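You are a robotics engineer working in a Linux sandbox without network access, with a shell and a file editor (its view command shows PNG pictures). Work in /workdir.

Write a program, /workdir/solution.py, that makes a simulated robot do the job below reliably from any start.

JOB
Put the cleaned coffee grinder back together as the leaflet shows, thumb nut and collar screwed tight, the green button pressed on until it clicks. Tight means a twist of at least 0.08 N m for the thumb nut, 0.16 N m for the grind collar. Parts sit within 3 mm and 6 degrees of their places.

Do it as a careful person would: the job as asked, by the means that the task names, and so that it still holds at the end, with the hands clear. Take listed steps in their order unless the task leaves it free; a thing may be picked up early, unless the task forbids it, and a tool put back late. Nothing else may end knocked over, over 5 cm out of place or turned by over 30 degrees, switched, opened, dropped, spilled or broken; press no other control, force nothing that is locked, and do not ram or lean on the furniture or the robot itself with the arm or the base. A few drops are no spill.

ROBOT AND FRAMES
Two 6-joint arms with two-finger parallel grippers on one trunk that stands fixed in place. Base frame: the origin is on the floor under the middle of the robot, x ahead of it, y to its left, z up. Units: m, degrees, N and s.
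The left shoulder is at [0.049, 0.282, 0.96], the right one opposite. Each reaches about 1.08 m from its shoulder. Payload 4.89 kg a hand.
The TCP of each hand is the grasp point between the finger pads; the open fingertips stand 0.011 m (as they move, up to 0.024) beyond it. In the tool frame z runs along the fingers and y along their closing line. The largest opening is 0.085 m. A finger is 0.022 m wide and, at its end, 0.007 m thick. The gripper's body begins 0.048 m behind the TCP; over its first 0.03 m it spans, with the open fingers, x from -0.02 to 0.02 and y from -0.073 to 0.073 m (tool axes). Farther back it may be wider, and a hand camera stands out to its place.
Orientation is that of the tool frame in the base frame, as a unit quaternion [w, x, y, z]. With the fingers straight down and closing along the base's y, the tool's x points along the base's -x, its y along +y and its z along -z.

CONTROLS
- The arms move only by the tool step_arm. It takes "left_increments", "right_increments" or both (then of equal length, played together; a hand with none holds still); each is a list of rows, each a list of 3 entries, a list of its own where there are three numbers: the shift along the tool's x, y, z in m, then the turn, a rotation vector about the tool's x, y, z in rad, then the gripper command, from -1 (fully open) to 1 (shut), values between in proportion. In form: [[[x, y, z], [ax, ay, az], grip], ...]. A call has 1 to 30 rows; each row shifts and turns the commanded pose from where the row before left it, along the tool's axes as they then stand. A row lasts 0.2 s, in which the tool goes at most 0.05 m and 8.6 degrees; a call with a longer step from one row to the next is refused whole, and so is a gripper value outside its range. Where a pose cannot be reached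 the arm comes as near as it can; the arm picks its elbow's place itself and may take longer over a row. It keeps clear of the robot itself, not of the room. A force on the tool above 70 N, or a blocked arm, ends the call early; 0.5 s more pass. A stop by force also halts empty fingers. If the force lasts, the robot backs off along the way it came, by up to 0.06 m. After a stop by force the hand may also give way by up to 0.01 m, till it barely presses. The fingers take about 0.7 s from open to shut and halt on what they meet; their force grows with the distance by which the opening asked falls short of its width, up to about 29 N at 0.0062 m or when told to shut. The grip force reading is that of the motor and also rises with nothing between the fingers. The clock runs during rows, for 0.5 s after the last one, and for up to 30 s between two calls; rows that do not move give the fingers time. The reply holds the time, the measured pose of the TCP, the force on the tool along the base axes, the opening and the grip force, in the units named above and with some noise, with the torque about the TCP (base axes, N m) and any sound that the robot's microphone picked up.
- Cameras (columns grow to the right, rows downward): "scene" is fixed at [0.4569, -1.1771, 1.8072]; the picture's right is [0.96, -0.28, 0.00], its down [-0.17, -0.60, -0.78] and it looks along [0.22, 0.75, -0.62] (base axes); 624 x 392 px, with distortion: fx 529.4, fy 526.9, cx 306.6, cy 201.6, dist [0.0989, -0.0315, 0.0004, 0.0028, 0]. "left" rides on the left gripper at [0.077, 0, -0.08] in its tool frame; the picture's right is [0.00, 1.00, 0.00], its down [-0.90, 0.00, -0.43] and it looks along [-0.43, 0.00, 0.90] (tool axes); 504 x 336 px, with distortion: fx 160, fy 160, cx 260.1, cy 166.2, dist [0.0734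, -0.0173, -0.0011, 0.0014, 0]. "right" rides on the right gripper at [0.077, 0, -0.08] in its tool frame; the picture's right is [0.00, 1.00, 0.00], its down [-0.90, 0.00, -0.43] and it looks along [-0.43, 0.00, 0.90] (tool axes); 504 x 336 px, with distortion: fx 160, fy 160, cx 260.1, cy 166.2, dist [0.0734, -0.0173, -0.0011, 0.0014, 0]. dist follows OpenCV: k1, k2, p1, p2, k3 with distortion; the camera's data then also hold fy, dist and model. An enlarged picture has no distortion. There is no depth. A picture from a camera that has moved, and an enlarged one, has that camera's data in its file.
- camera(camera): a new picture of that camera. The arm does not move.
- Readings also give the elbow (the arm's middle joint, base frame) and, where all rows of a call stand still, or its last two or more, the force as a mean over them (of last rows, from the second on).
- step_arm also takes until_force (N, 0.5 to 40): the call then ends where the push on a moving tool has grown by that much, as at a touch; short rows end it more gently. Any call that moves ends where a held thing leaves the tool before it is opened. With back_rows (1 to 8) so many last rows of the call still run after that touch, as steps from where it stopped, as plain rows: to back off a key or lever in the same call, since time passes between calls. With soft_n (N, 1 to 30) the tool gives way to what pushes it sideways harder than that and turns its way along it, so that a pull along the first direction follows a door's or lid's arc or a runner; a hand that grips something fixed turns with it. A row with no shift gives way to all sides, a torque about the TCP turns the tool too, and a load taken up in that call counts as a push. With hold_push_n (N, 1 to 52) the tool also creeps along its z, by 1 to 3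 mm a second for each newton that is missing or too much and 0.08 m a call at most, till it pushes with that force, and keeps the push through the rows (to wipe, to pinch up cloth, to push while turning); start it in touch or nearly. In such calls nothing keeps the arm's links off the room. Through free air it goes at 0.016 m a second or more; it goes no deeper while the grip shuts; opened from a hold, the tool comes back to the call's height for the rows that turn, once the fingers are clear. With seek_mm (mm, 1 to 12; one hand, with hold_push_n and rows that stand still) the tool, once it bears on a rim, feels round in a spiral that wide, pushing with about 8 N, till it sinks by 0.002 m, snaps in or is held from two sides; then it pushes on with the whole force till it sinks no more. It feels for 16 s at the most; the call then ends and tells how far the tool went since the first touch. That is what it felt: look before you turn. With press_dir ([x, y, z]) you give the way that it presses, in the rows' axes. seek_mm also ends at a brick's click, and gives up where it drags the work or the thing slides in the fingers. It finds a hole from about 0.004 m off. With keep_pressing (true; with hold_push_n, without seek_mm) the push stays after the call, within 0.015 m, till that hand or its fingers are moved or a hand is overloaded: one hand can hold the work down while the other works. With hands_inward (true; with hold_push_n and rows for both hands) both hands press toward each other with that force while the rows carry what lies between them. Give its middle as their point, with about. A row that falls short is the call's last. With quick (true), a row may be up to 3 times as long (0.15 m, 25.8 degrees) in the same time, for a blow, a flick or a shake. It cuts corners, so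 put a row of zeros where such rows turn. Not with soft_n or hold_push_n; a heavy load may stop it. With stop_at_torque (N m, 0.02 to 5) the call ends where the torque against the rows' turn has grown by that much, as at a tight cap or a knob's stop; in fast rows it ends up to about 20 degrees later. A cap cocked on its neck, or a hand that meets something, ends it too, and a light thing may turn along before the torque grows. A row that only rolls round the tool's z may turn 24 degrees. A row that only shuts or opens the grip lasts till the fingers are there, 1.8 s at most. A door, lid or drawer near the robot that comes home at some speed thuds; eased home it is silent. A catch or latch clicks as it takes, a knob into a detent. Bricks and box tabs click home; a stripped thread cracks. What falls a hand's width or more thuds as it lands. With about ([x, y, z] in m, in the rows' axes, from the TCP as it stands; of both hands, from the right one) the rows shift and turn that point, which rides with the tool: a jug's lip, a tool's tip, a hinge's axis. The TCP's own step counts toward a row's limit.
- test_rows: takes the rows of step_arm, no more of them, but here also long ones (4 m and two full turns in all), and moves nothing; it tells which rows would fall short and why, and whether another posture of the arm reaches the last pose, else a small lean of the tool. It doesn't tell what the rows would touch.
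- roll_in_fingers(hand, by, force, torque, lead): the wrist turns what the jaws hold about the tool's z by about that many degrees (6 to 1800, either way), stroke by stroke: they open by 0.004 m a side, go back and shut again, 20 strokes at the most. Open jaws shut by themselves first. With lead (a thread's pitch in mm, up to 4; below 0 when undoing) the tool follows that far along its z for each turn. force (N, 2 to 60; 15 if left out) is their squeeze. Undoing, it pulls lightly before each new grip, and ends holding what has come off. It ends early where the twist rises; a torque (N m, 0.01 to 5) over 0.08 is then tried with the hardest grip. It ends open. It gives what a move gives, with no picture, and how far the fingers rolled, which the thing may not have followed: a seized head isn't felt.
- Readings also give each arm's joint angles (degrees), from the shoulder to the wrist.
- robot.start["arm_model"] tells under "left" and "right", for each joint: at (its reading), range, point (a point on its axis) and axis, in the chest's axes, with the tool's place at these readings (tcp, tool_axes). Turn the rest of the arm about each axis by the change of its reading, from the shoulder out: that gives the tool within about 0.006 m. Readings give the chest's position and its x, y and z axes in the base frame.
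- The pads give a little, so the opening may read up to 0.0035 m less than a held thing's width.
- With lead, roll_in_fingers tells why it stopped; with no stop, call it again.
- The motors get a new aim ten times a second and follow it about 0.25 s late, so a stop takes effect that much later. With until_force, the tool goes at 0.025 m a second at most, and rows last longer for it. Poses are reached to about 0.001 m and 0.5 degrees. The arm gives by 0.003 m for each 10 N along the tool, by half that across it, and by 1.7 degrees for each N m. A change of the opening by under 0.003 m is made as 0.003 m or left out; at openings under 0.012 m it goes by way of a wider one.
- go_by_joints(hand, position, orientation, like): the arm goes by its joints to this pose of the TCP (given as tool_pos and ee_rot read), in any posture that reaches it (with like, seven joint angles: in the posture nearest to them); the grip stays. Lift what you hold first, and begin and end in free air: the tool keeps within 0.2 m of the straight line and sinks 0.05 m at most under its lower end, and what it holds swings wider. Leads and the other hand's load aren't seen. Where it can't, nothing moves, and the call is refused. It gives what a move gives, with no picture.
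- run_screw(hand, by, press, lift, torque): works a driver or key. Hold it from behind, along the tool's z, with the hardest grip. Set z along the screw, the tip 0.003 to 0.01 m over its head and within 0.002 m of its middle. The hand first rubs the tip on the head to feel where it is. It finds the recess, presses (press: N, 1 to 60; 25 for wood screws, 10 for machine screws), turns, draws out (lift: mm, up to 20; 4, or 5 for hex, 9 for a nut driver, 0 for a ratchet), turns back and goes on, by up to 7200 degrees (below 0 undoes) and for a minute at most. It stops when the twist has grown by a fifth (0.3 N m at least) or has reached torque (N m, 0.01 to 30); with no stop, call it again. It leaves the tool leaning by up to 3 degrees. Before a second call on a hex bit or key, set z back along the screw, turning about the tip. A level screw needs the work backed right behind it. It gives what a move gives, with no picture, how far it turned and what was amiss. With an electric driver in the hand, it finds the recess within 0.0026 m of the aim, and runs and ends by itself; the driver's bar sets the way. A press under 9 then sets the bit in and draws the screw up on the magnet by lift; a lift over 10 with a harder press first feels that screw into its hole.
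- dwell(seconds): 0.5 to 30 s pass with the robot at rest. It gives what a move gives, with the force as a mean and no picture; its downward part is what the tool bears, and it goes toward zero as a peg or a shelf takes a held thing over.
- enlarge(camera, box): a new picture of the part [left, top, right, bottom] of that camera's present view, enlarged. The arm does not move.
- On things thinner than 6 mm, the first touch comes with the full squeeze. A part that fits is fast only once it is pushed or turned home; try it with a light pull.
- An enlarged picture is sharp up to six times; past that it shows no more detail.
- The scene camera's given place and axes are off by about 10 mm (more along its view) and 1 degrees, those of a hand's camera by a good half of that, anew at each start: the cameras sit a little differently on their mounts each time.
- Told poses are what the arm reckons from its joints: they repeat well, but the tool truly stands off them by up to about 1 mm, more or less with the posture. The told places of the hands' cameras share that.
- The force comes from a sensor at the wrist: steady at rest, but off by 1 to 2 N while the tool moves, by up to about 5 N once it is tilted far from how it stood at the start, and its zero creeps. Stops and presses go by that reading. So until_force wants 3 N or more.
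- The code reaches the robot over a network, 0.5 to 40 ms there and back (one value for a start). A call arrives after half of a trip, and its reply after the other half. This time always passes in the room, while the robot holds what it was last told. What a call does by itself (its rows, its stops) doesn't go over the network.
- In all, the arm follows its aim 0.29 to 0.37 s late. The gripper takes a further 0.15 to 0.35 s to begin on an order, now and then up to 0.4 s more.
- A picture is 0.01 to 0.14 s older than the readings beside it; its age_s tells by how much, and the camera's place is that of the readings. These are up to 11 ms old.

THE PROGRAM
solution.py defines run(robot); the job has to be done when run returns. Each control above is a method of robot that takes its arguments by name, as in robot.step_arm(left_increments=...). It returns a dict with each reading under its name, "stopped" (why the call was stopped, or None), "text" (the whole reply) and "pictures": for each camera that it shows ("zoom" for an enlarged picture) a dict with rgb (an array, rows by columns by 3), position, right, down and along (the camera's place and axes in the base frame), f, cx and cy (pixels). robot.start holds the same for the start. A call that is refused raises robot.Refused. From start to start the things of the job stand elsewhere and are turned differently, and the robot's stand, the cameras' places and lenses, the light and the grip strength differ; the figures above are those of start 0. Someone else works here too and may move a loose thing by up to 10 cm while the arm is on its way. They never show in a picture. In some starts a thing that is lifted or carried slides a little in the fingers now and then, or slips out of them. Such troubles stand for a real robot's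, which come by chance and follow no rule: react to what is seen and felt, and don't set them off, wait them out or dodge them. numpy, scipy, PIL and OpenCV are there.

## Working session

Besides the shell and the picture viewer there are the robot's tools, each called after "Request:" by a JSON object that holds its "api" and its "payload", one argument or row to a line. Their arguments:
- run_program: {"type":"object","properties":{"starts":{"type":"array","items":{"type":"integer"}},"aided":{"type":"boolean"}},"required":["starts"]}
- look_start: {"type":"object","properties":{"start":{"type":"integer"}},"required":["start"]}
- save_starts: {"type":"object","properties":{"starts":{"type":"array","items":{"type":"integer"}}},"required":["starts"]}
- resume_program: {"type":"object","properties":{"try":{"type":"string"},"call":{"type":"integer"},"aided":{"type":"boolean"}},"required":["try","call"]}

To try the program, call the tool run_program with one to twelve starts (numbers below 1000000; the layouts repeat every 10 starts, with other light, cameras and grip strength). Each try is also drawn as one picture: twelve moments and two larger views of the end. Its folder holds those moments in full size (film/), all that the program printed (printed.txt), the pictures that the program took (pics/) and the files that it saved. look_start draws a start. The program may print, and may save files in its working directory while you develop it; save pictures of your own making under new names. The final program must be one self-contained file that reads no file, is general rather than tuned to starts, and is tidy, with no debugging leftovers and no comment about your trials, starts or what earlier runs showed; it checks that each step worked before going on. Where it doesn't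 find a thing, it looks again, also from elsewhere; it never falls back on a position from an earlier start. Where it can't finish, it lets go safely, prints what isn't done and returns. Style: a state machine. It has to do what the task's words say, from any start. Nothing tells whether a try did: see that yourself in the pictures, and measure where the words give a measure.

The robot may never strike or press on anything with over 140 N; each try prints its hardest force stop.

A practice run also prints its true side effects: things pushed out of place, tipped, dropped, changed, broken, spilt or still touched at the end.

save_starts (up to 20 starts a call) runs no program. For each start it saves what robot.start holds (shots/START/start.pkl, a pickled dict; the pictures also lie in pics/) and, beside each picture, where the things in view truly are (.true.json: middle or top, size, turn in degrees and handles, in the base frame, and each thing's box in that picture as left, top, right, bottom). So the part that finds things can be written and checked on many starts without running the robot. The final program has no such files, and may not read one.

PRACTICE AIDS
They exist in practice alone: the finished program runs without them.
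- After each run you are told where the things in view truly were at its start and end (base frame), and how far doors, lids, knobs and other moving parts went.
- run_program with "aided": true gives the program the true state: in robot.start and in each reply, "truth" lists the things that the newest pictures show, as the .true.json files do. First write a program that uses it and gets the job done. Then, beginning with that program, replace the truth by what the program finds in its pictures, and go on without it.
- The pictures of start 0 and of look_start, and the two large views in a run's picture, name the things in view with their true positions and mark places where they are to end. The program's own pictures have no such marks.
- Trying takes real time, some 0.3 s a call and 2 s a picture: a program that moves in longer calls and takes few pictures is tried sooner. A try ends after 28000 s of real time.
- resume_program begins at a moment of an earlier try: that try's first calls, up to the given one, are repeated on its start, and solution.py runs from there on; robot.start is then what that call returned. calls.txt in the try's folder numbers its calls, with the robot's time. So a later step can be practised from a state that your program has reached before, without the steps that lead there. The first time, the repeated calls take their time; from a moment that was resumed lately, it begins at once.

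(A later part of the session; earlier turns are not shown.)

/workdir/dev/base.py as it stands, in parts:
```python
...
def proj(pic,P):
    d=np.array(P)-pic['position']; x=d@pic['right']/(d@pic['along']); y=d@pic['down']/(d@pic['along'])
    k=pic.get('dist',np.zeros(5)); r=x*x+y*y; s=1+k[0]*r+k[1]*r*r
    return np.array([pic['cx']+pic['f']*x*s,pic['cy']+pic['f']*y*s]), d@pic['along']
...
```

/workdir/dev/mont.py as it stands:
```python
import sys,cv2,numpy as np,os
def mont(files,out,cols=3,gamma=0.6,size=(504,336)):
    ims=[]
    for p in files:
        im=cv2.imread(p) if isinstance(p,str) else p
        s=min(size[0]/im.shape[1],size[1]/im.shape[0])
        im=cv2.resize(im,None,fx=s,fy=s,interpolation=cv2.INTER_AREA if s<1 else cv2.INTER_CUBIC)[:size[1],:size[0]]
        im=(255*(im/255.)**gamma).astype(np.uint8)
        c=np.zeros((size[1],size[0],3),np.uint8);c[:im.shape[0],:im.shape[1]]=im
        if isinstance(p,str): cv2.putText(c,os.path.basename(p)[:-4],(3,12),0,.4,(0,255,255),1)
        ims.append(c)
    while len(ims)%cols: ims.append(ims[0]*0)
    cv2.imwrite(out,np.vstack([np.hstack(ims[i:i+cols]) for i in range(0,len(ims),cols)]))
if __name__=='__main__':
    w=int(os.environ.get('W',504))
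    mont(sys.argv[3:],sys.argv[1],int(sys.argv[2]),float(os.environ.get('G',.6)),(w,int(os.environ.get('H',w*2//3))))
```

View /tmp/a.jpg

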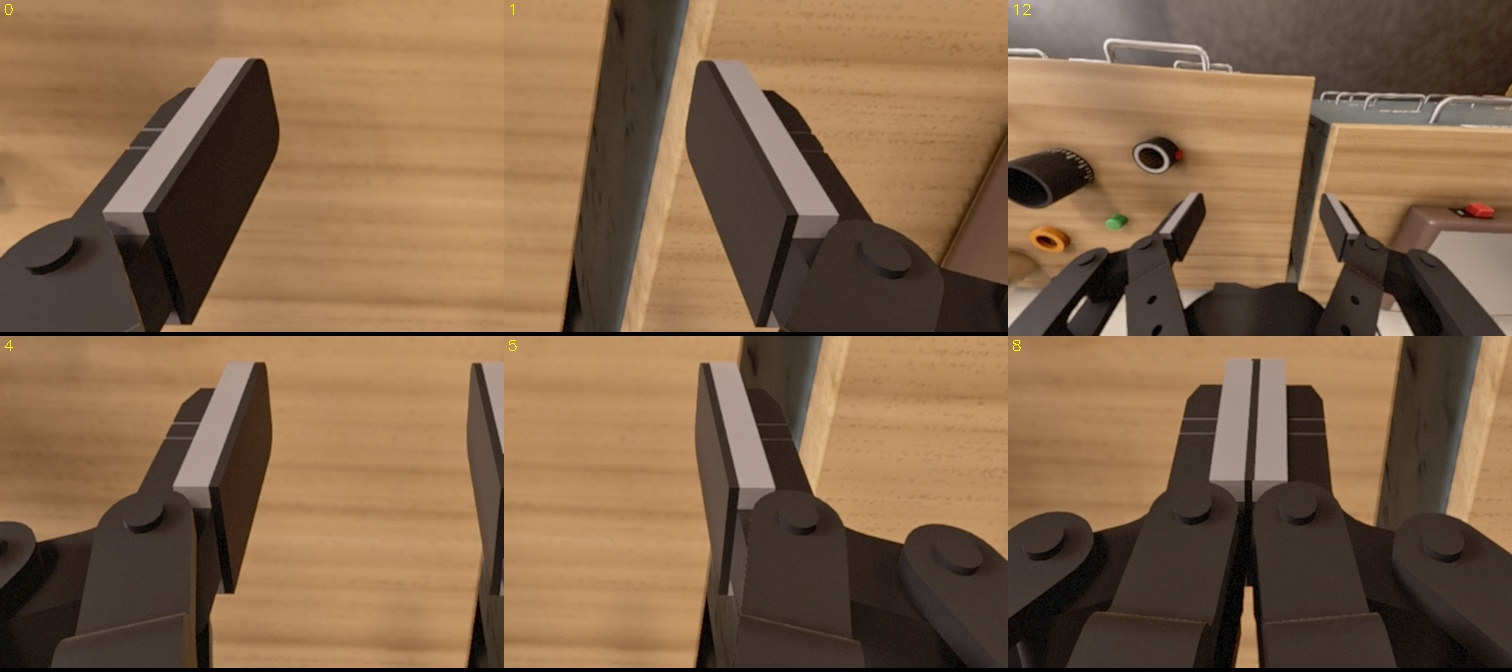

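View /tmp/b.jpg

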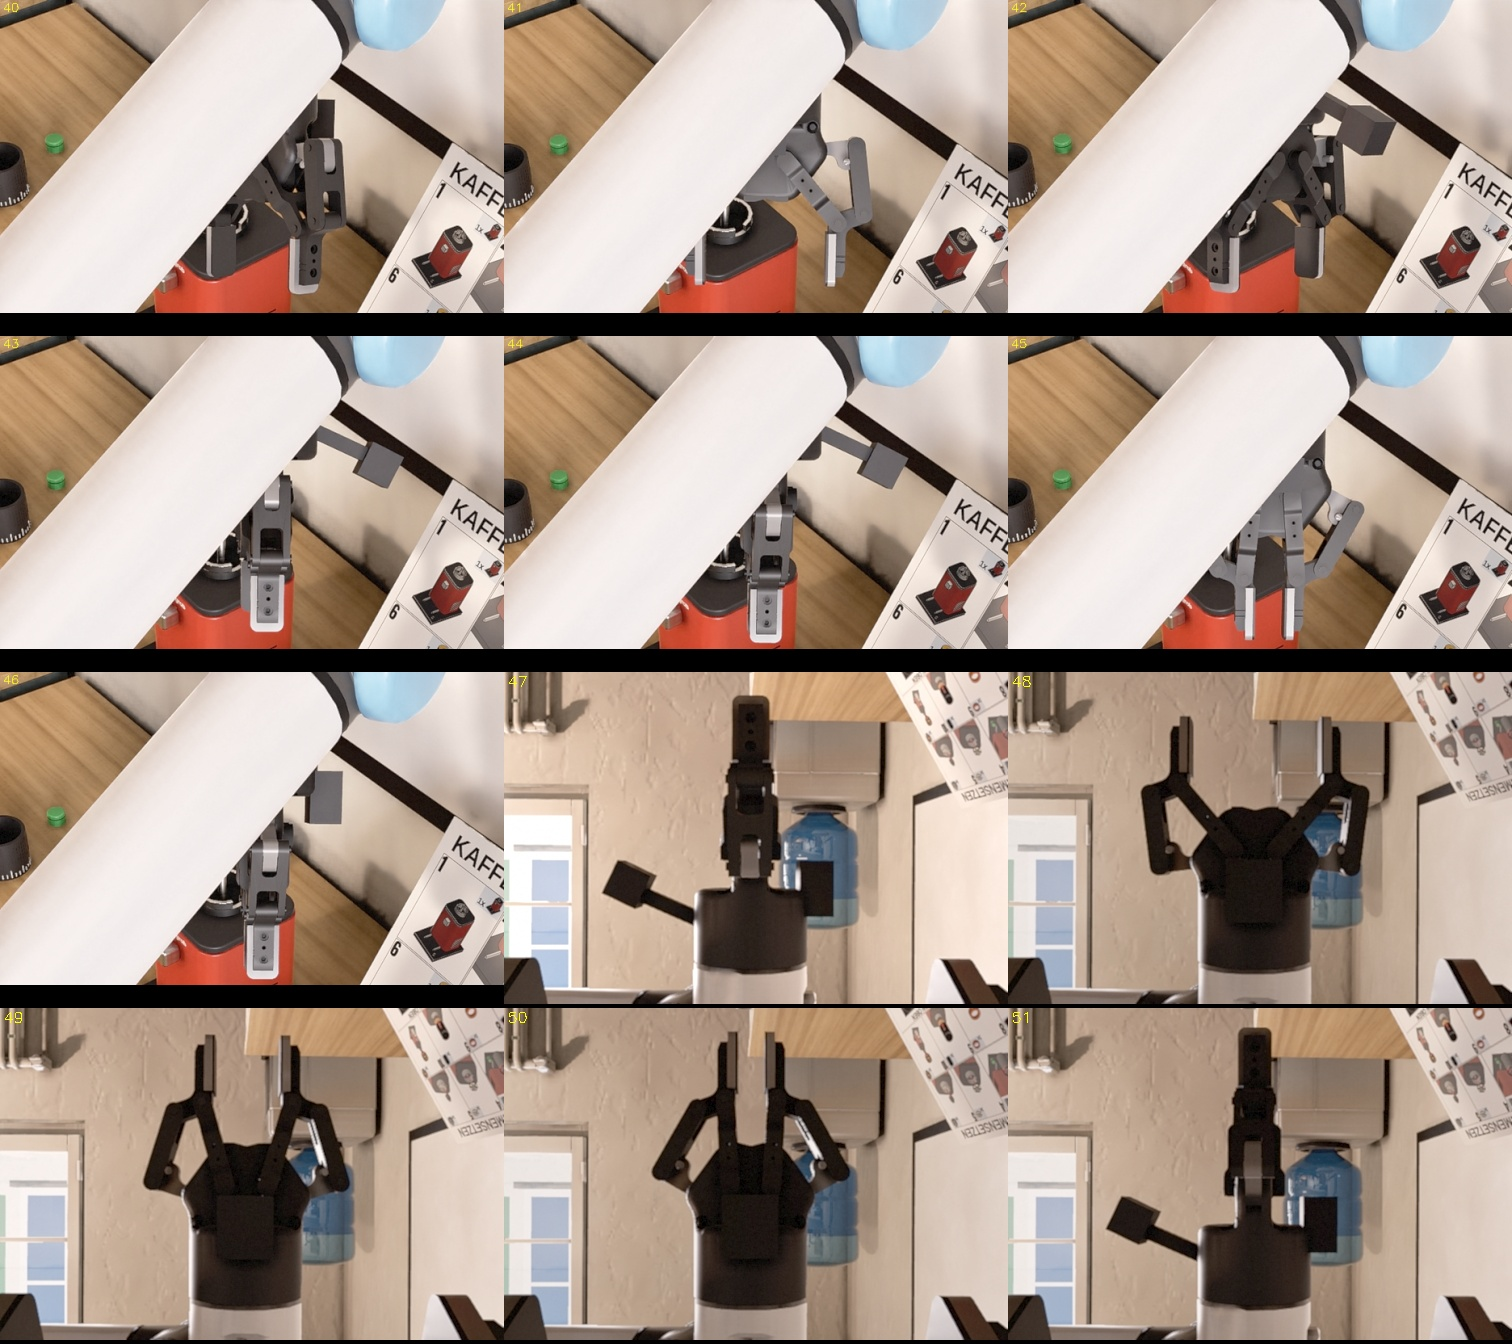

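View /tmp/c.jpg

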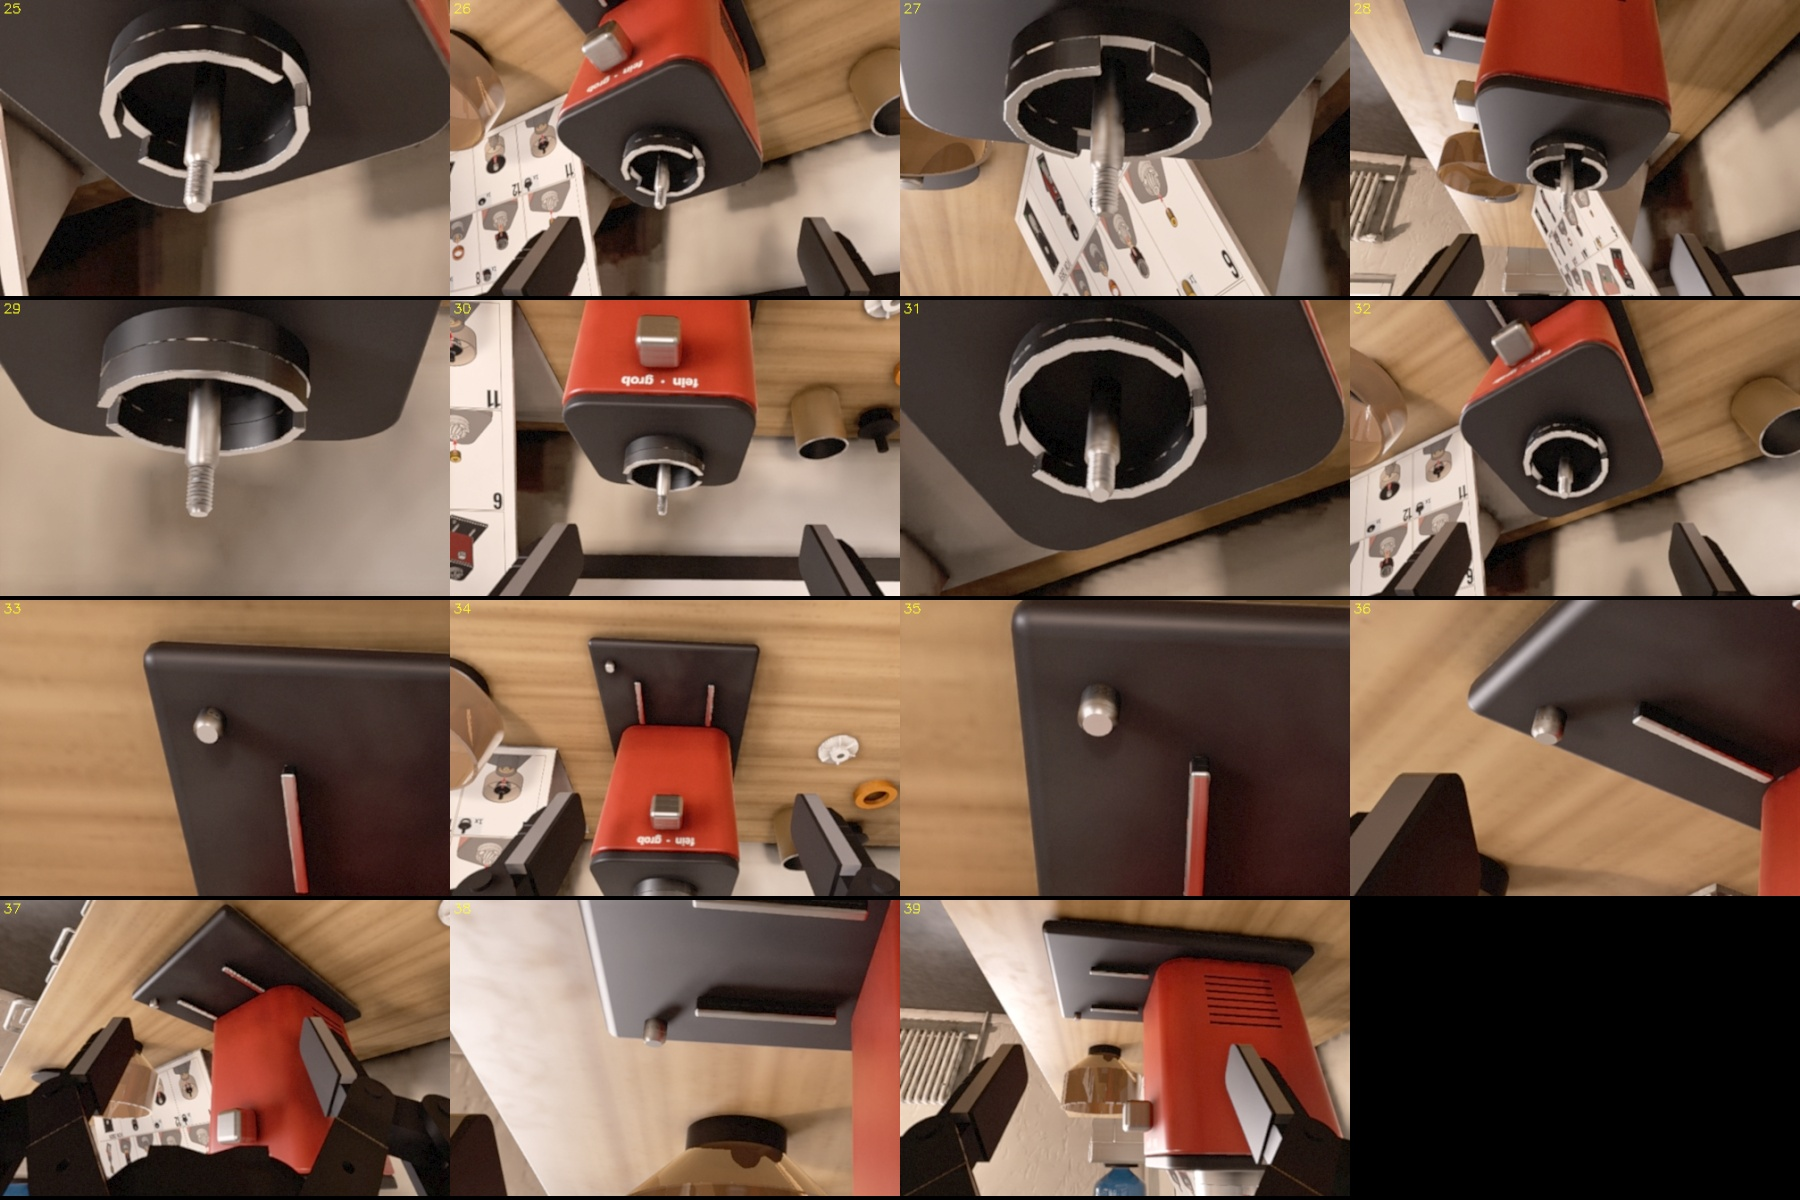

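```bash
cd /workdir; cat > dev/off.py <<'E'
import numpy as np,cv2,pickle,json
from scipy.spatial.transform import Rotation as Rot
from scipy.optimize import least_squares
np.set_printoptions(precision=3,suppress=True,linewidth=170)
def Rq(q): return Rot.from_quat([q[1],q[2],q[3],q[0]]).as_matrix()
def load(p):
    j=json.load(open(p[:-4]+'.json')); j['rgb']=cv2.imread(p)[:,:,::-1].copy(); return j
class V:
    def __init__(s,pic):
        s.pic=pic;s.rgb=pic['rgb'];s.f=pic['f'];s.c=np.array([pic['cx'],pic['cy']])
        s.R0=Rot.from_matrix(np.array([pic['right'],pic['down'],pic['along']]).T).as_matrix();s.p0=np.array(pic['position'])
        s.img=cv2.GaussianBlur(s.rgb.astype(np.float32),(0,0),.8); s.set(np.zeros(6))
    def set(s,m):
        s.R=s.R0@Rot.from_rotvec(m[3:]*1e-2).as_matrix();s.p=s.p0+s.R0@m[:3]*1e-3; return s
    def proj(s,P):
        d=(P-s.p)@s.R; return d[...,:2]/d[...,2:]*s.f+s.c
    def ray(s,u):
        d=np.r_[(np.array(u)-s.c)/s.f,1]; d=s.R@d; return d/np.linalg.norm(d)
    def hit(s,u,z):
        d=s.ray(u); return s.p+d*(z-s.p[2])/d[2]
    def edges(s,P,T,rng):
        u=s.proj(P);t=s.proj(P+T*1e-4)-u;t/=np.linalg.norm(t,axis=1)[:,None];n=np.c_[t[:,1],-t[:,0]]
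        k=np.arange(-rng-1,rng+1.01,.25);q=(u[:,None]+n[:,None]*k[None,:,None]).astype(np.float32)
        a=cv2.remap(s.img,q[...,0],q[...,1],cv2.INTER_CUBIC,borderMode=cv2.BORDER_REPLICATE)
        g=np.linalg.norm(a[:,8:]-a[:,:-8],axis=2);i=g.argmax(1)
        ok=(i>0)&(i<g.shape[1]-1)&(g.max(1)>3)
        return u+n*k[4:-4][i][:,None],n,ok*1.
def circ(c,r,n=72,a0=0,a1=360):
    a=np.radians(np.linspace(a0,a1,n,endpoint=False));e=np.c_[np.cos(a),np.sin(a),0*a]
    return np.array(c)+r*e,np.c_[-e[:,1],e[:,0],0*a]
def seg(a,b,n=10,m=.12):
    a=np.array(a,float);b=np.array(b,float);t=np.linspace(m,1-m,n)[:,None];return a+(b-a)*t,np.tile((b-a)/np.linalg.norm(b-a),(n,1))
def cat(*L): return np.vstack([l[0] for l in L]),np.vstack([l[1] for l in L])
def shift(v,P,T,rng=50):
    u=v.proj(P);t=v.proj(P+T*1e-4)-u;t/=np.linalg.norm(t,axis=1)[:,None];n=np.c_[t[:,1],-t[:,0]]
    g=cv2.GaussianBlur(v.img,(0,0),2.5);gx=cv2.Sobel(g,-1,1,0);gy=cv2.Sobel(g,-1,0,1)
    S=np.mgrid[-rng:rng+1:2,-rng:rng+1:2].reshape(2,-1).T;q=(u[None]+S[:,None]).astype(np.float32)
    a=cv2.remap(gx,q[...,0],q[...,1],1)*n[None,:,0:1]+cv2.remap(gy,q[...,0],q[...,1],1)*n[None,:,1:2]
    return S[np.sqrt(np.linalg.norm(a,axis=2)).sum(1).argmax()],u,n
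def fit(views,model,x,rngs=(8,5,3,2,2),coarse=True,prior=None):
    x=np.array(x,float);x0=x.copy()
    for r in ([None] if coarse else [])+list(rngs):
        obs=[]
        for i,v in enumerate(views):
            P,T=model(x,i,v)
            if r is None:
                s,u,n=shift(v,P,T);obs.append((u+s,n,np.ones(len(u))))
            else: obs.append(v.edges(P,T,r))
        def res(x,split=False):
            R=[]
            for i,(v,(e,n,w)) in enumerate(zip(views,obs)):
                P=model(x,i,v)[0]; R.append(((v.proj(P)-e)*n).sum(1)*w)
            return R if split else np.concatenate(R+[(x-x0)*(1e-2 if prior is None else prior)*(30 if r is None else 1)])
        x=least_squares(res,x,loss='cauchy',f_scale=10 if r is None else max(.5,r/4)).x
    return x,np.array([np.median(abs(a)) for a in res(x,True)])
def draw(v,P,s=2,g=.6):
    a=(255*(v.rgb[:,:,::-1]/255.)**g).astype(np.uint8);a=cv2.resize(a,None,fx=s,fy=s,interpolation=cv2.INTER_CUBIC)
    for u in v.proj(P): cv2.circle(a,tuple(np.round((u+.5)*s-.5).astype(int).tolist()),1,(0,255,0),-1)
    return a
def tri(obs):
    A=np.zeros((3,3));b=np.zeros(3)
    for v,u in obs:
        d=v.ray(u);M=np.eye(3)-np.outer(d,d);A+=M;b+=M@v.p
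    P=np.linalg.solve(A,b);return P,[round(float(np.linalg.norm(v.proj(P)-u)),1) for v,u in obs]
E
cd dev; cat > ba1.py <<'E'
from off import *
D=pickle.load(open('../keep/d004.pkl','rb'))
for d in D[:26:3]:
    v=V(d[2]);R=Rq(d[3]['left_ee_rot']);p=np.array(d[3]['left_tool_pos'])
    print(R.T@(v.p0-p)*1e3,Rot.from_matrix(R.T@v.R0).as_euler('zyx',degrees=True),p, (R.T@v.R0)[:,2].round(4).tolist())
vs=[V(d[2]) for d in D if d[0]=='ring']
def model(x,i,v):
    v.set(x[:6]);c=np.array([.744,.42,.848])+x[6:9]*1e-3
    return cat(circ(c,x[9]*1e-3),circ(c,x[10]*1e-3))
x,r=fit(vs,model,[0]*9+[18.7,14.7],prior=np.r_[[.01]*9,.3,.3]);print(x,r)
for sub in ([0,1,2,3,4],[0,1,2,3,4,5,6,7],[0,8,9,10,11]):
    y,r=fit([vs[i] for i in sub],model,x,coarse=False);print(y,r)
for v in vs:
    y,r=fit([v],lambda y,i,v:model(np.r_[x[:6],y,x[9:]],i,v),x[6:9],coarse=False);print(y,r)
E
python3 ba1.py
```

```text
[ 77.8   0.4 -79.8] [ 90.113 -25.512   0.032] [0.74  0.56  0.949] [-0.4307, -0.0005, 0.9025]
[ 77.8   0.5 -79.8] [ 90.107 -25.512   0.031] [0.74  0.56  0.949] [-0.4307, -0.0005, 0.9025]
[ 77.8   0.4 -79.8] [ 90.107 -25.512   0.033] [0.74  0.56  0.949] [-0.4307, -0.0005, 0.9025]
[ 77.8   0.4 -79.8] [ 90.107 -25.512   0.033] [0.74  0.56  0.949] [-0.4307, -0.0005, 0.9025]
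[ 77.8   0.4 -79.8] [ 90.107 -25.512   0.033] [0.74  0.56  0.949] [-0.4307, -0.0005, 0.9025]
[ 77.712   0.125 -79.693] [ 90.17  -25.519   0.008] [0.744 0.42  0.9  ] [-0.4308, -0.0001, 0.9024]
[ 77.46    0.405 -79.644] [ 90.059 -25.488   0.014] [0.744 0.42  1.   ] [-0.4303, -0.0002, 0.9027]
[ 77.817   0.203 -79.57 ] [ 90.1   -25.551   0.031] [0.745 0.42  0.901] [-0.4313, -0.0005, 0.9022]
[ 77.483   0.206 -79.782] [ 90.092 -25.422  -0.003] [0.743 0.42  0.901] [-0.4293, 0.0, 0.9032]
[ 4.362  4.731 -4.373  0.394 -0.121 -0.579 -0.437  0.561  0.399 19.023 15.352] [0.257 0.752 0.483 0.501 0.262 0.017 0.247 0.015 0.251 0.245 0.491 0.245]
[-16.132  30.914  -6.35   -0.275  15.094 -30.966  -0.536   0.425  52.468  17.161  14.513] [0. 0. 0. 0. 0.]
[ 4.32   5.074 -5.086  0.384 -0.109 -0.728 -0.407  0.509  1.24  19.018 15.354] [0.241 0.764 0.505 0.251 0.241 0.021 0.238 0.009]
[ 4.065  5.146 -3.742  0.555  0.124 -0.323 -0.462  0.658  0.743 18.902 15.245] [0.246 0.254 0.252 0.251 0.245]
[-0.341  0.509  0.393] [0.017]
[-0.262  0.576  0.097] [0.012]
[-0.604  0.534  0.315] [0.022]
[-0.346  0.498  0.262] [0.05]
[-0.463  0.46   0.378] [0.011]
[-0.47   0.57   0.527] [0.027]
[-0.437  0.606  0.419] [0.228]
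[-0.49   0.558  0.483] [0.017]
[-0.441  0.482  0.341] [0.017]
[-0.452  0.64   0.456] [0.225]
[-0.479  0.546  0.615] [0.025]
[-0.464  0.531  0.308] [0.01]
```

```bash
cd /workdir/dev; cat > ba2.py <<'E'
from off import *
from mont import mont
D=pickle.load(open('../keep/d004.pkl','rb'))
M=np.array([4.362,4.731,-4.373,0.394,-0.121,-0.579])
Rc=np.array([[0,1,0],[-.9028,0,-.43],[-.43,0,.9028]]).T
def toolview(d):
    p=dict(d[2]);p['position']=[.077,0,-.080];p['right'],p['down'],p['along']=Rc.T;return V(p).set(M)
# alternative: tool pose + fixed offset
vs=[]
for d in D:
    if d[0]=='ring':
        v=V(d[2]);R=v.R0@Rc.T;v.p0=np.array(d[3]['left_tool_pos'])+R@[.077,0,-.08];vs.append(v)
def model(x,i,v):
    v.set(x[:6]);c=np.array([.744,.42,.848])+x[6:9]*1e-3
    return cat(circ(c,x[9]*1e-3),circ(c,x[10]*1e-3))
x,r=fit(vs,model,np.r_[M,0,0,0,19,15.3],prior=np.r_[[.01]*9,.3,.3]);print(x,r)
M=x[:6]
vs=[toolview(d) for d in D[:12]];W=[d[3]['left_grip_width']*1e3 for d in D[:12]]
def hitx(v,u,x): d=v.ray(u);return (v.p+d*(x-v.p[0])/d[0])*1e3
for u in [(105,212),(144,212),(157,212),(219,60),(248,60)]: print(hitx(vs[0],u,.011))
for u in [(1211-1008,480-336),(1245-1008,480-336),(1255-1008,480-336),(1288-1008,480-336),(1226-1008,360-336)]: print(hitx(vs[8],u,.011))
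def fm(x,i,v):
    w=x[8+i//2]/2;s=-1 if i%2==0 else 1
    tip=x[0]+np.sqrt(57.15**2-(w-x[7])**2)-57.15;b=tip-x[1];hx=x[2]
    L=[seg([hx,s*(w+x[3]),b],[hx,s*(w+x[3]),tip-4]),seg([hx,s*(w+x[4]),b],[hx,s*(w+x[4]),tip-4]),seg([hx,s*(w+x[3]),b],[hx,s*(w+x[4]),b],6,.25),seg([hx-x[5],s*(w+x[3]),tip-x[5]],[hx-x[5],s*(w+x[4]),tip-x[5]],6,.25)]
    if w>15: L+=[seg([-hx,s*w,b],[-hx,s*w,tip-4]),seg([-7,s*w,tip],[7,s*w,tip])]
    P,T=cat(*L);P[:,0]+=x[6];P[:,1]+=x[14];return P*1e-3,T
x,r=fit(vs,fm,np.r_[24.3,37.5,11,1.1,7.5,1,0,5.5,W[::2],0],rngs=(5,4,3,2,2),coarse=False,prior=.3);print(x,r,W)
mont([draw(vs[i],fm(x,i,0)[0]) for i in (0,1,4,9)],'/tmp/a.jpg',2,1,(750,500))
E
python3 ba2.py
```

```text
[ 4.086  3.566 -4.605  0.196  0.094 -0.465 -0.524  0.533  0.096 19.077 15.403] [0.007 0.01  0.012 0.007 0.249 0.242 0.233 0.24  0.516 0.235 0.23  0.481]
[ 11.    -49.086 -26.457]
[ 11.    -44.133 -26.43 ]
[ 11.    -42.481 -26.421]
[ 11.    -49.071   7.011]
[ 11.    -44.016   7.05 ]
[ 11.     -5.487 -13.316]
[ 11.     -0.529 -13.284]
[ 11.      0.93  -13.275]
[ 11.      5.746 -13.245]
[11.    -5.796 20.021]
[24.026 37.408 10.978  1.459  6.567  1.336  0.48   5.779 85.185 59.275 40.332 21.396 -1.725 84.816 -0.054] [0.032 0.034 0.02  0.026 0.221 0.027 0.218 0.04  0.037 0.253 0.212 0.222] [85.3, 85.3, 59.2, 59.2, 40.5, 40.5, 21.3, 21.3, 0.0, 0.0, 84.8, 84.8]
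```

View /tmp/a.jpg

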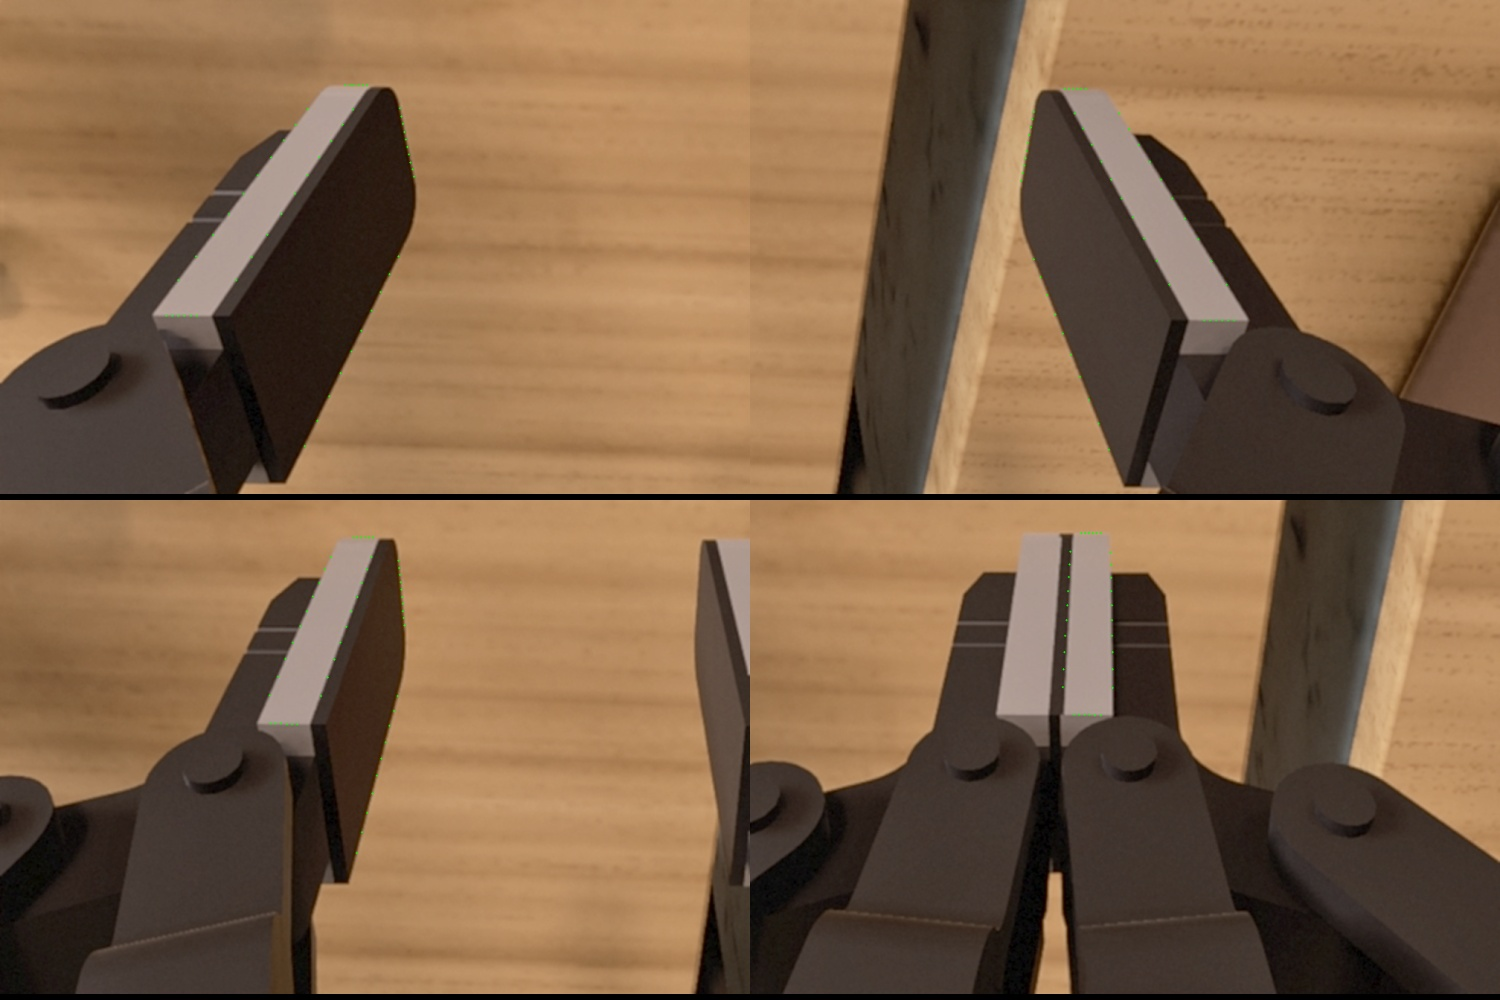

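```bash
cd /workdir/dev; cat > ba3.py <<'E'
from off import *
from mont import mont
D=pickle.load(open('../keep/d004.pkl','rb'))
M=np.array([4.086,3.566,-4.605,0.196,0.094,-0.465])
Rc=np.array([[0,1,0],[-.9028,0,-.43],[-.43,0,.9028]]).T
def W(i):
    d=D[i];v=V(d[2]);R=v.R0@Rc.T;v.p0=np.array(d[3]['left_tool_pos'])+R@[.077,0,-.08];return v.set(M)
vs={i:W(i) for i in range(25,40)}
def px(i,x,y): k=i-25;return (vs[i],np.array([x-450*(k%4),y-300*(k//4)])*504/450)
tip,r=tri([px(25,198,206),px(27,1104,211),px(29,200,513),px(31,1101,493)]);print(tip*1e3,r)
a=np.radians(178);B=Rot.from_euler('z',a).as_matrix();o=np.r_[tip[:2],.822]
def T(n,*L):
    P,r=tri([px(*l) for l in L]);print(n,B.T@(P-o)*1e3,r)
if __name__=='__main__':
  T('pin',(33,209,733),(35,1098,724),(36,1546,735),(38,655,1041))
  T('rail front',(33,289,774),(35,1200,772),(36,1637,721),(38,696,1013))
  T('rail back',(36,1770,781),(38,836,1021),(33,301,893))
  T('rail2 front',(34,711,686),(37,224,969),(39,1091,972))
  T('slot a out top',(25,283,75),(27,1101,63),(31,1184,368))
  T('slot b out top',(25,310,106),(27,1152,73),(31,1208,406))
  T('slot a bottom',(27,1102,37),(25,285,54))
  T('slot far a',(25,108,139),(29,98,406),(31,1008,447))
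  T('spout top front mid',(30,658,340),(34,666,809),(39,1123,1128),(37,224,1126))
  T('spout top back mid',(30,658,365),(34,666,828),(39,1150,1128))
  T('spout bottom front',(30,658,317),(34,666,795),(39,1124,1103))
  T('plate corner',(33,148,648),(35,1016,612),(36,1472,694),(38,612,1034))
  T('cap front edge',(30,658,402),(34,666,856),(39,1146,1168))
  T('red top front',(30,658,391),(34,666,849),(39,1144,1155))
  def rim(x,i,v):
    ro,ri,h,sw=x[4:8];L=[]
    for s in (1,-1):
        for r in (ro,ri):
            a=np.degrees(np.arccos(sw/r))-3
            L.append(circ([0,0,h],r,30,-a+(180 if s<0 else 0),a+(180 if s<0 else 0)))
        for t in (1,-1): L.append(seg([s*sw,t*np.sqrt(ri**2-sw**2),h],[s*sw,t*np.sqrt(ro**2-sw**2),h],4,.3))
    P,Tt=cat(*L);Bx=Rot.from_euler('z',178+x[3],degrees=True).as_matrix()
    return (P@Bx.T+np.r_[x[:2],0])*1e-3+o,Tt@Bx.T
  ids=[25,27,29,31]
  x,r=fit([vs[i] for i in ids],rim,[0,0,0,0,25.3,22.3,166,6],coarse=False,rngs=(10,8,5,3,2),prior=.1);print(x,r)
  def ortho(v,z,s=12,R=32):
    g=np.mgrid[-R:R:1/s,-R:R:1/s];P=np.stack([g[0],g[1],0*g[0]+z],-1)@B.T*1e-3+o;u=v.proj(P).astype(np.float32)
    return cv2.remap(v.rgb[:,:,::-1].copy(),u[...,0],u[...,1],cv2.INTER_CUBIC)
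  def side(v,c,z0,z1,s=12,R=32):
    d=c-v.p;d[2]=0;d/=np.linalg.norm(d);e=np.array([-d[1],d[0],0])
    g=np.mgrid[z1:z0:-1/s,-R:R:1/s];P=(g[1][...,None]*e+g[0][...,None]*[0,0,1])*1e-3+c;u=v.proj(P).astype(np.float32)
    a=cv2.remap(v.rgb[:,:,::-1].copy(),u[...,0],u[...,1],cv2.INTER_CUBIC)
    for z in range(z0,z1,5): cv2.line(a,(0,(z1-z)*s),(2000,(z1-z)*s),(0,120,0));cv2.putText(a,str(z),(0,(z1-z)*s),0,.5,(0,255,0))
    for y in range(-30,31,5): cv2.line(a,((y+R)*s,0),((y+R)*s,2000),(0,120,0))
    return a
  pin=tri([px(*l) for l in [(33,209,733),(35,1098,724),(36,1546,735),(38,655,1041)]])[0];pin[2]=.822
  mont([ortho(vs[31],x[6]),side(vs[29],o,135,199),side(vs[27],o,135,199),side(vs[38],pin,0,32,24,16)],'/tmp/a.jpg',2,.6,(768,768))
E
python3 ba3.py
```

```text
[ 828.911  -59.88  1011.86 ] [1.9, 2.7, 0.7, 0.6]
pin [121.061  51.3    21.332] [1.3, 1.9, 2.7, 1.0]
rail front [106.928  30.896  19.801] [1.9, 2.0, 2.0, 0.8]
rail back [60.959 31.589 19.677] [0.9, 0.9, 0.3]
rail2 front [105.904 -31.761  19.191] [0.3, 0.7, 0.5]
slot a out top [  5.226 -24.235 164.817] [1.4, 0.7, 1.0]
slot b out top [ -5.904 -25.252 166.539] [1.4, 1.7, 1.5]
slot a bottom [  5.305 -24.885 158.672] [0.9, 0.8]
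slot far a [  5.746  25.182 166.201] [1.9, 1.8, 1.0]
spout top front mid [ 74.719   0.035 123.31 ] [6.9, 1.0, 5.0, 8.7]
spout top back mid [ 56.1     0.704 125.972] [1.7, 1.3, 0.4]
spout bottom front [ 74.211   0.569 110.219] [1.4, 0.9, 1.6]
plate corner [138.808  67.341   9.839] [4.0, 3.0, 6.9, 6.2]
cap front edge [ 59.098  -1.123 149.994] [3.2, 2.3, 0.5]
red top front [ 59.689  -0.725 143.802] [2.9, 1.1, 2.9]
[  0.034  -0.4    -0.     -0.318  25.37   22.063 165.892   5.175] [0.571 0.73  0.494 0.479]
```

View /tmp/a.jpg

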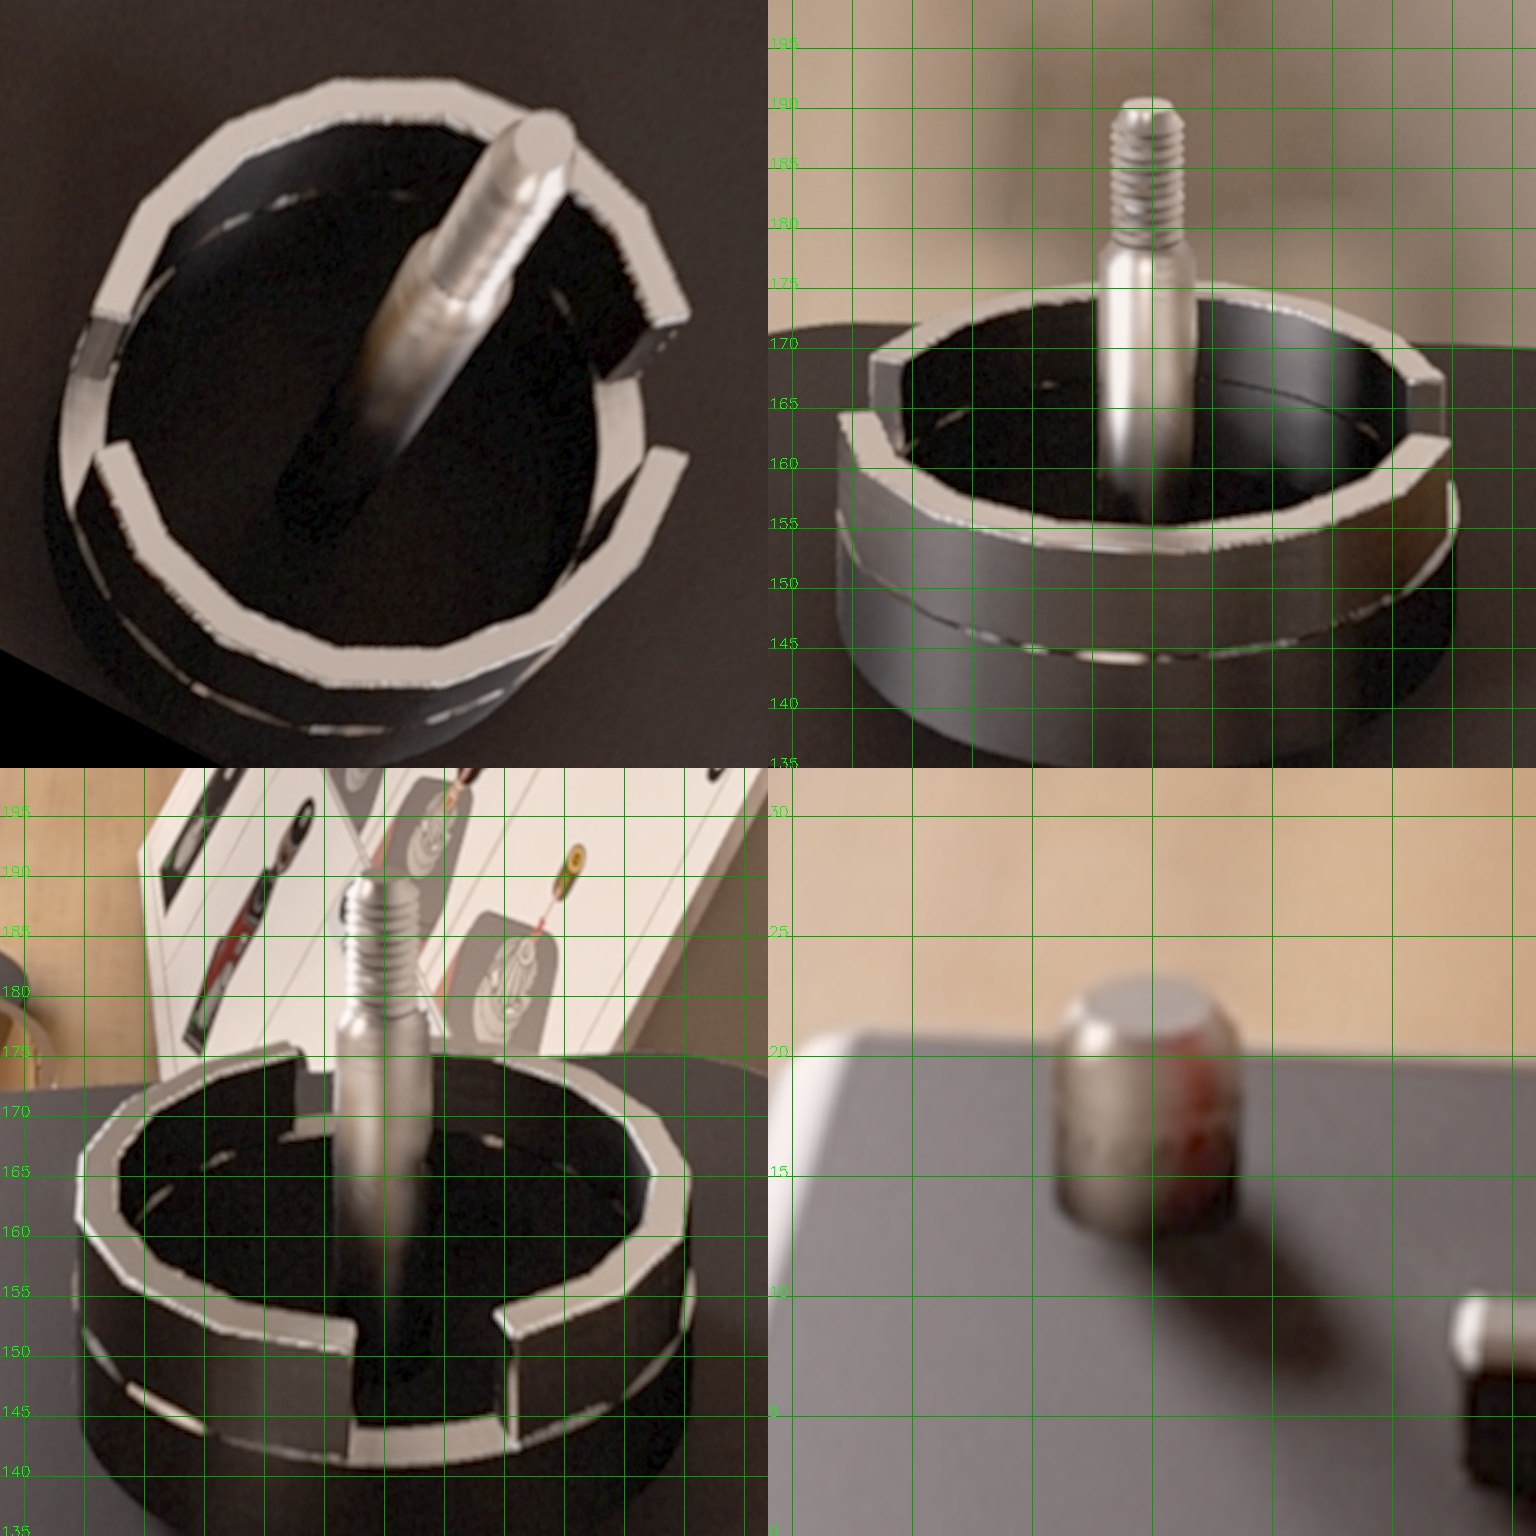

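```bash
cd /workdir/dev
cat > ba4.py <<'E'
from off import *
from mont import mont
M=np.array([4.362,4.731,-4.373,0.394,-0.121,-0.579])
def Z(n): return V(load(f'../keep/003/{n:03d}_zoom.png')).set(M)
def side(v,c,z0,z1,s,R):
    d=c-v.p;d[2]=0;d/=np.linalg.norm(d);e=np.array([-d[1],d[0],0])
    g=np.mgrid[z1:z0:-1/s,-R:R:1/s];P=(g[1][...,None]*e+g[0][...,None]*[0,0,1])*1e-3+c;u=v.proj(P).astype(np.float32)
    a=cv2.remap(v.rgb[:,:,::-1].copy(),u[...,0],u[...,1],cv2.INTER_CUBIC)
    return a
ims=[]
def part(name,ids,c,circles,show=-1,coarse=True):
    vs=[Z(i) for i in ids]
    def model(x,i,v):
        cc=np.r_[c,.822]+np.r_[x[:2],0]*1e-3;d=v.p-cc;a=np.degrees(np.arctan2(d[1],d[0]))
        return cat(*[circ(cc+[0,0,x[3+2*k]*1e-3],x[2+2*k]*1e-3,40,a-q[2],a+q[2]) if q[2]>0 else circ(cc+[0,0,x[3+2*k]*1e-3],x[2+2*k]*1e-3,40,a+180+q[2],a+180-q[2]) for k,q in enumerate(circles)])
    x,r=fit(vs,model,np.r_[0,0,np.ravel([q[:2] for q in circles])],prior=.3,rngs=(10,8,5,3,2),coarse=coarse);print(name,x[:2],x[2:].reshape(-1,2).round(2).tolist(),r)
    ims.append(draw(vs[show],model(x,0,vs[show])[0]))
part('cone',[4,7,9],[.684,.214],[(8.5,18,180),(4.1,18,180),(13,0,60)])
part('button',[14,16,19],[.863,.32],[(11,13,-110),(11,0,60)])
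part('paddle',[23,26,28],[.82,.122],[(8.5,12,180),(4.1,12,180),(21,3,-90),(21,0,60)])
part('ring',[33,35,38],[.744,.42],[(19,26,180),(15.4,26,180),(21.5,26,-80),(21.5,0,50)])
part('gasket',[43,45,47],[.901,.197],[(25,11,180),(15.5,11,80),(25,0,50)])
part('collar',[52,54,56],[.77,.286],[(30,50,-100),(26,50,180),(30,0,40)])
part('guard',[61,65],[.996,.195],[(25,20,-120),(7,54,-70),(19,0,40)])
part('cup',[70,74],[.964,.103],[(28,70,180),(26.5,70,180),(28,0,40)])
# right camera
S={'nut':([91,93,96],[.765,-.368,.836],9),'lid':([100,103,105],[.705,-.476,.851],8.5),'rim':([111,113,115],[.829,-.0603,.988],25.4)}
vs=[];own=[]
M=np.zeros(6)
for k,(n,(ids,c,r)) in enumerate(S.items()):
    if n!='lid':
      for i in ids: vs.append(Z(i));own.append((c,r,3 if n=='nut' else 22.1,k//2))
def model(x,i,v):
    v.set(x[:6]);c,r,r2,k=own[i];c=np.array(c)+x[6+3*k:9+3*k]*1e-3;return cat(circ(c,r*1e-3),circ(c,r2*1e-3))
x,r=fit(vs,model,np.zeros(12),prior=np.r_[[.01]*6,[2]*6]);print(x,r);M=x[:6]
part('nut',[91,93,96],[.765,-.368],[(9,14,180),(3,14,180),(9,0,50)])
part('lid',[100,103,105],[.705,-.476],[(56,10,-90),(56,8,60),(10,28,-90)])
part('hopper',[82,84,86],[.731,-.256],[(55,85,180),(52,85,180),(52,45,-60),(22,0,40)],coarse=False)
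part('hopper',[82,84],[.731,-.256],[(55,85,180),(52,85,180),(52,45,-100),(20,18,180),(16,18,180)],0,coarse=False)
mont(ims,'/tmp/a.jpg',3,1,(600,400))
E
python3 ba4.py
```

```text
cone [-0.246  0.222] [[9.03, 18.26], [4.28, 18.2], [13.9, 0.99]] [0.214 0.401 0.571]
button [-0.033  0.556] [[10.96, 13.95], [11.41, 1.0]] [1.282 0.331 0.369]
paddle [0.259 0.111] [[9.09, 11.8], [4.28, 11.78], [21.04, 3.87], [21.36, 1.0]] [0.518 0.246 0.294]
ring [-0.294  0.454] [[19.05, 26.0], [15.4, 25.99], [21.7, 24.02], [21.15, 0.17]] [0.259 0.192 0.239]
gasket [ 0.316 -0.544] [[24.85, 11.19], [15.85, 11.12], [24.77, 0.05]] [0.237 0.275 0.195]
collar [0.466 0.403] [[30.0, 50.22], [25.93, 50.34], [30.36, 0.98]] [0.889 0.073 0.131]
guard [ 0.207 -0.527] [[24.9, 24.07], [6.05, 54.69], [18.8, 1.47]] [0.228 0.217]
cup [-0.102 -0.167] [[26.28, 70.26], [26.27, 70.27], [26.98, 1.9]] [0.23  0.213]
[ -2.463 -16.001   2.08   -4.17    0.462   5.386  -0.343   0.12    3.307  -4.648  -0.386  -0.067] [0.489 0.    0.452 0.    0.    0.034]
nut [4.909 3.056] [[8.97, 15.09], [2.59, 11.19], [7.69, -0.5]] [0.    0.377 0.   ]
lid [4.463 2.439] [[51.28, 15.53], [54.17, 8.12], [9.25, 29.54]] [0.    0.265 0.523]
hopper [-0.775 -0.738] [[52.39, 82.01], [50.71, 83.74], [56.97, 35.05], [23.79, 5.1]] [0.3   0.    0.085]
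hopper [4.668 1.67 ] [[57.6, 74.48], [53.65, 75.06], [57.56, 28.49], [22.13, 8.73], [22.1, 8.73]] [0.226 0.14 ]
```

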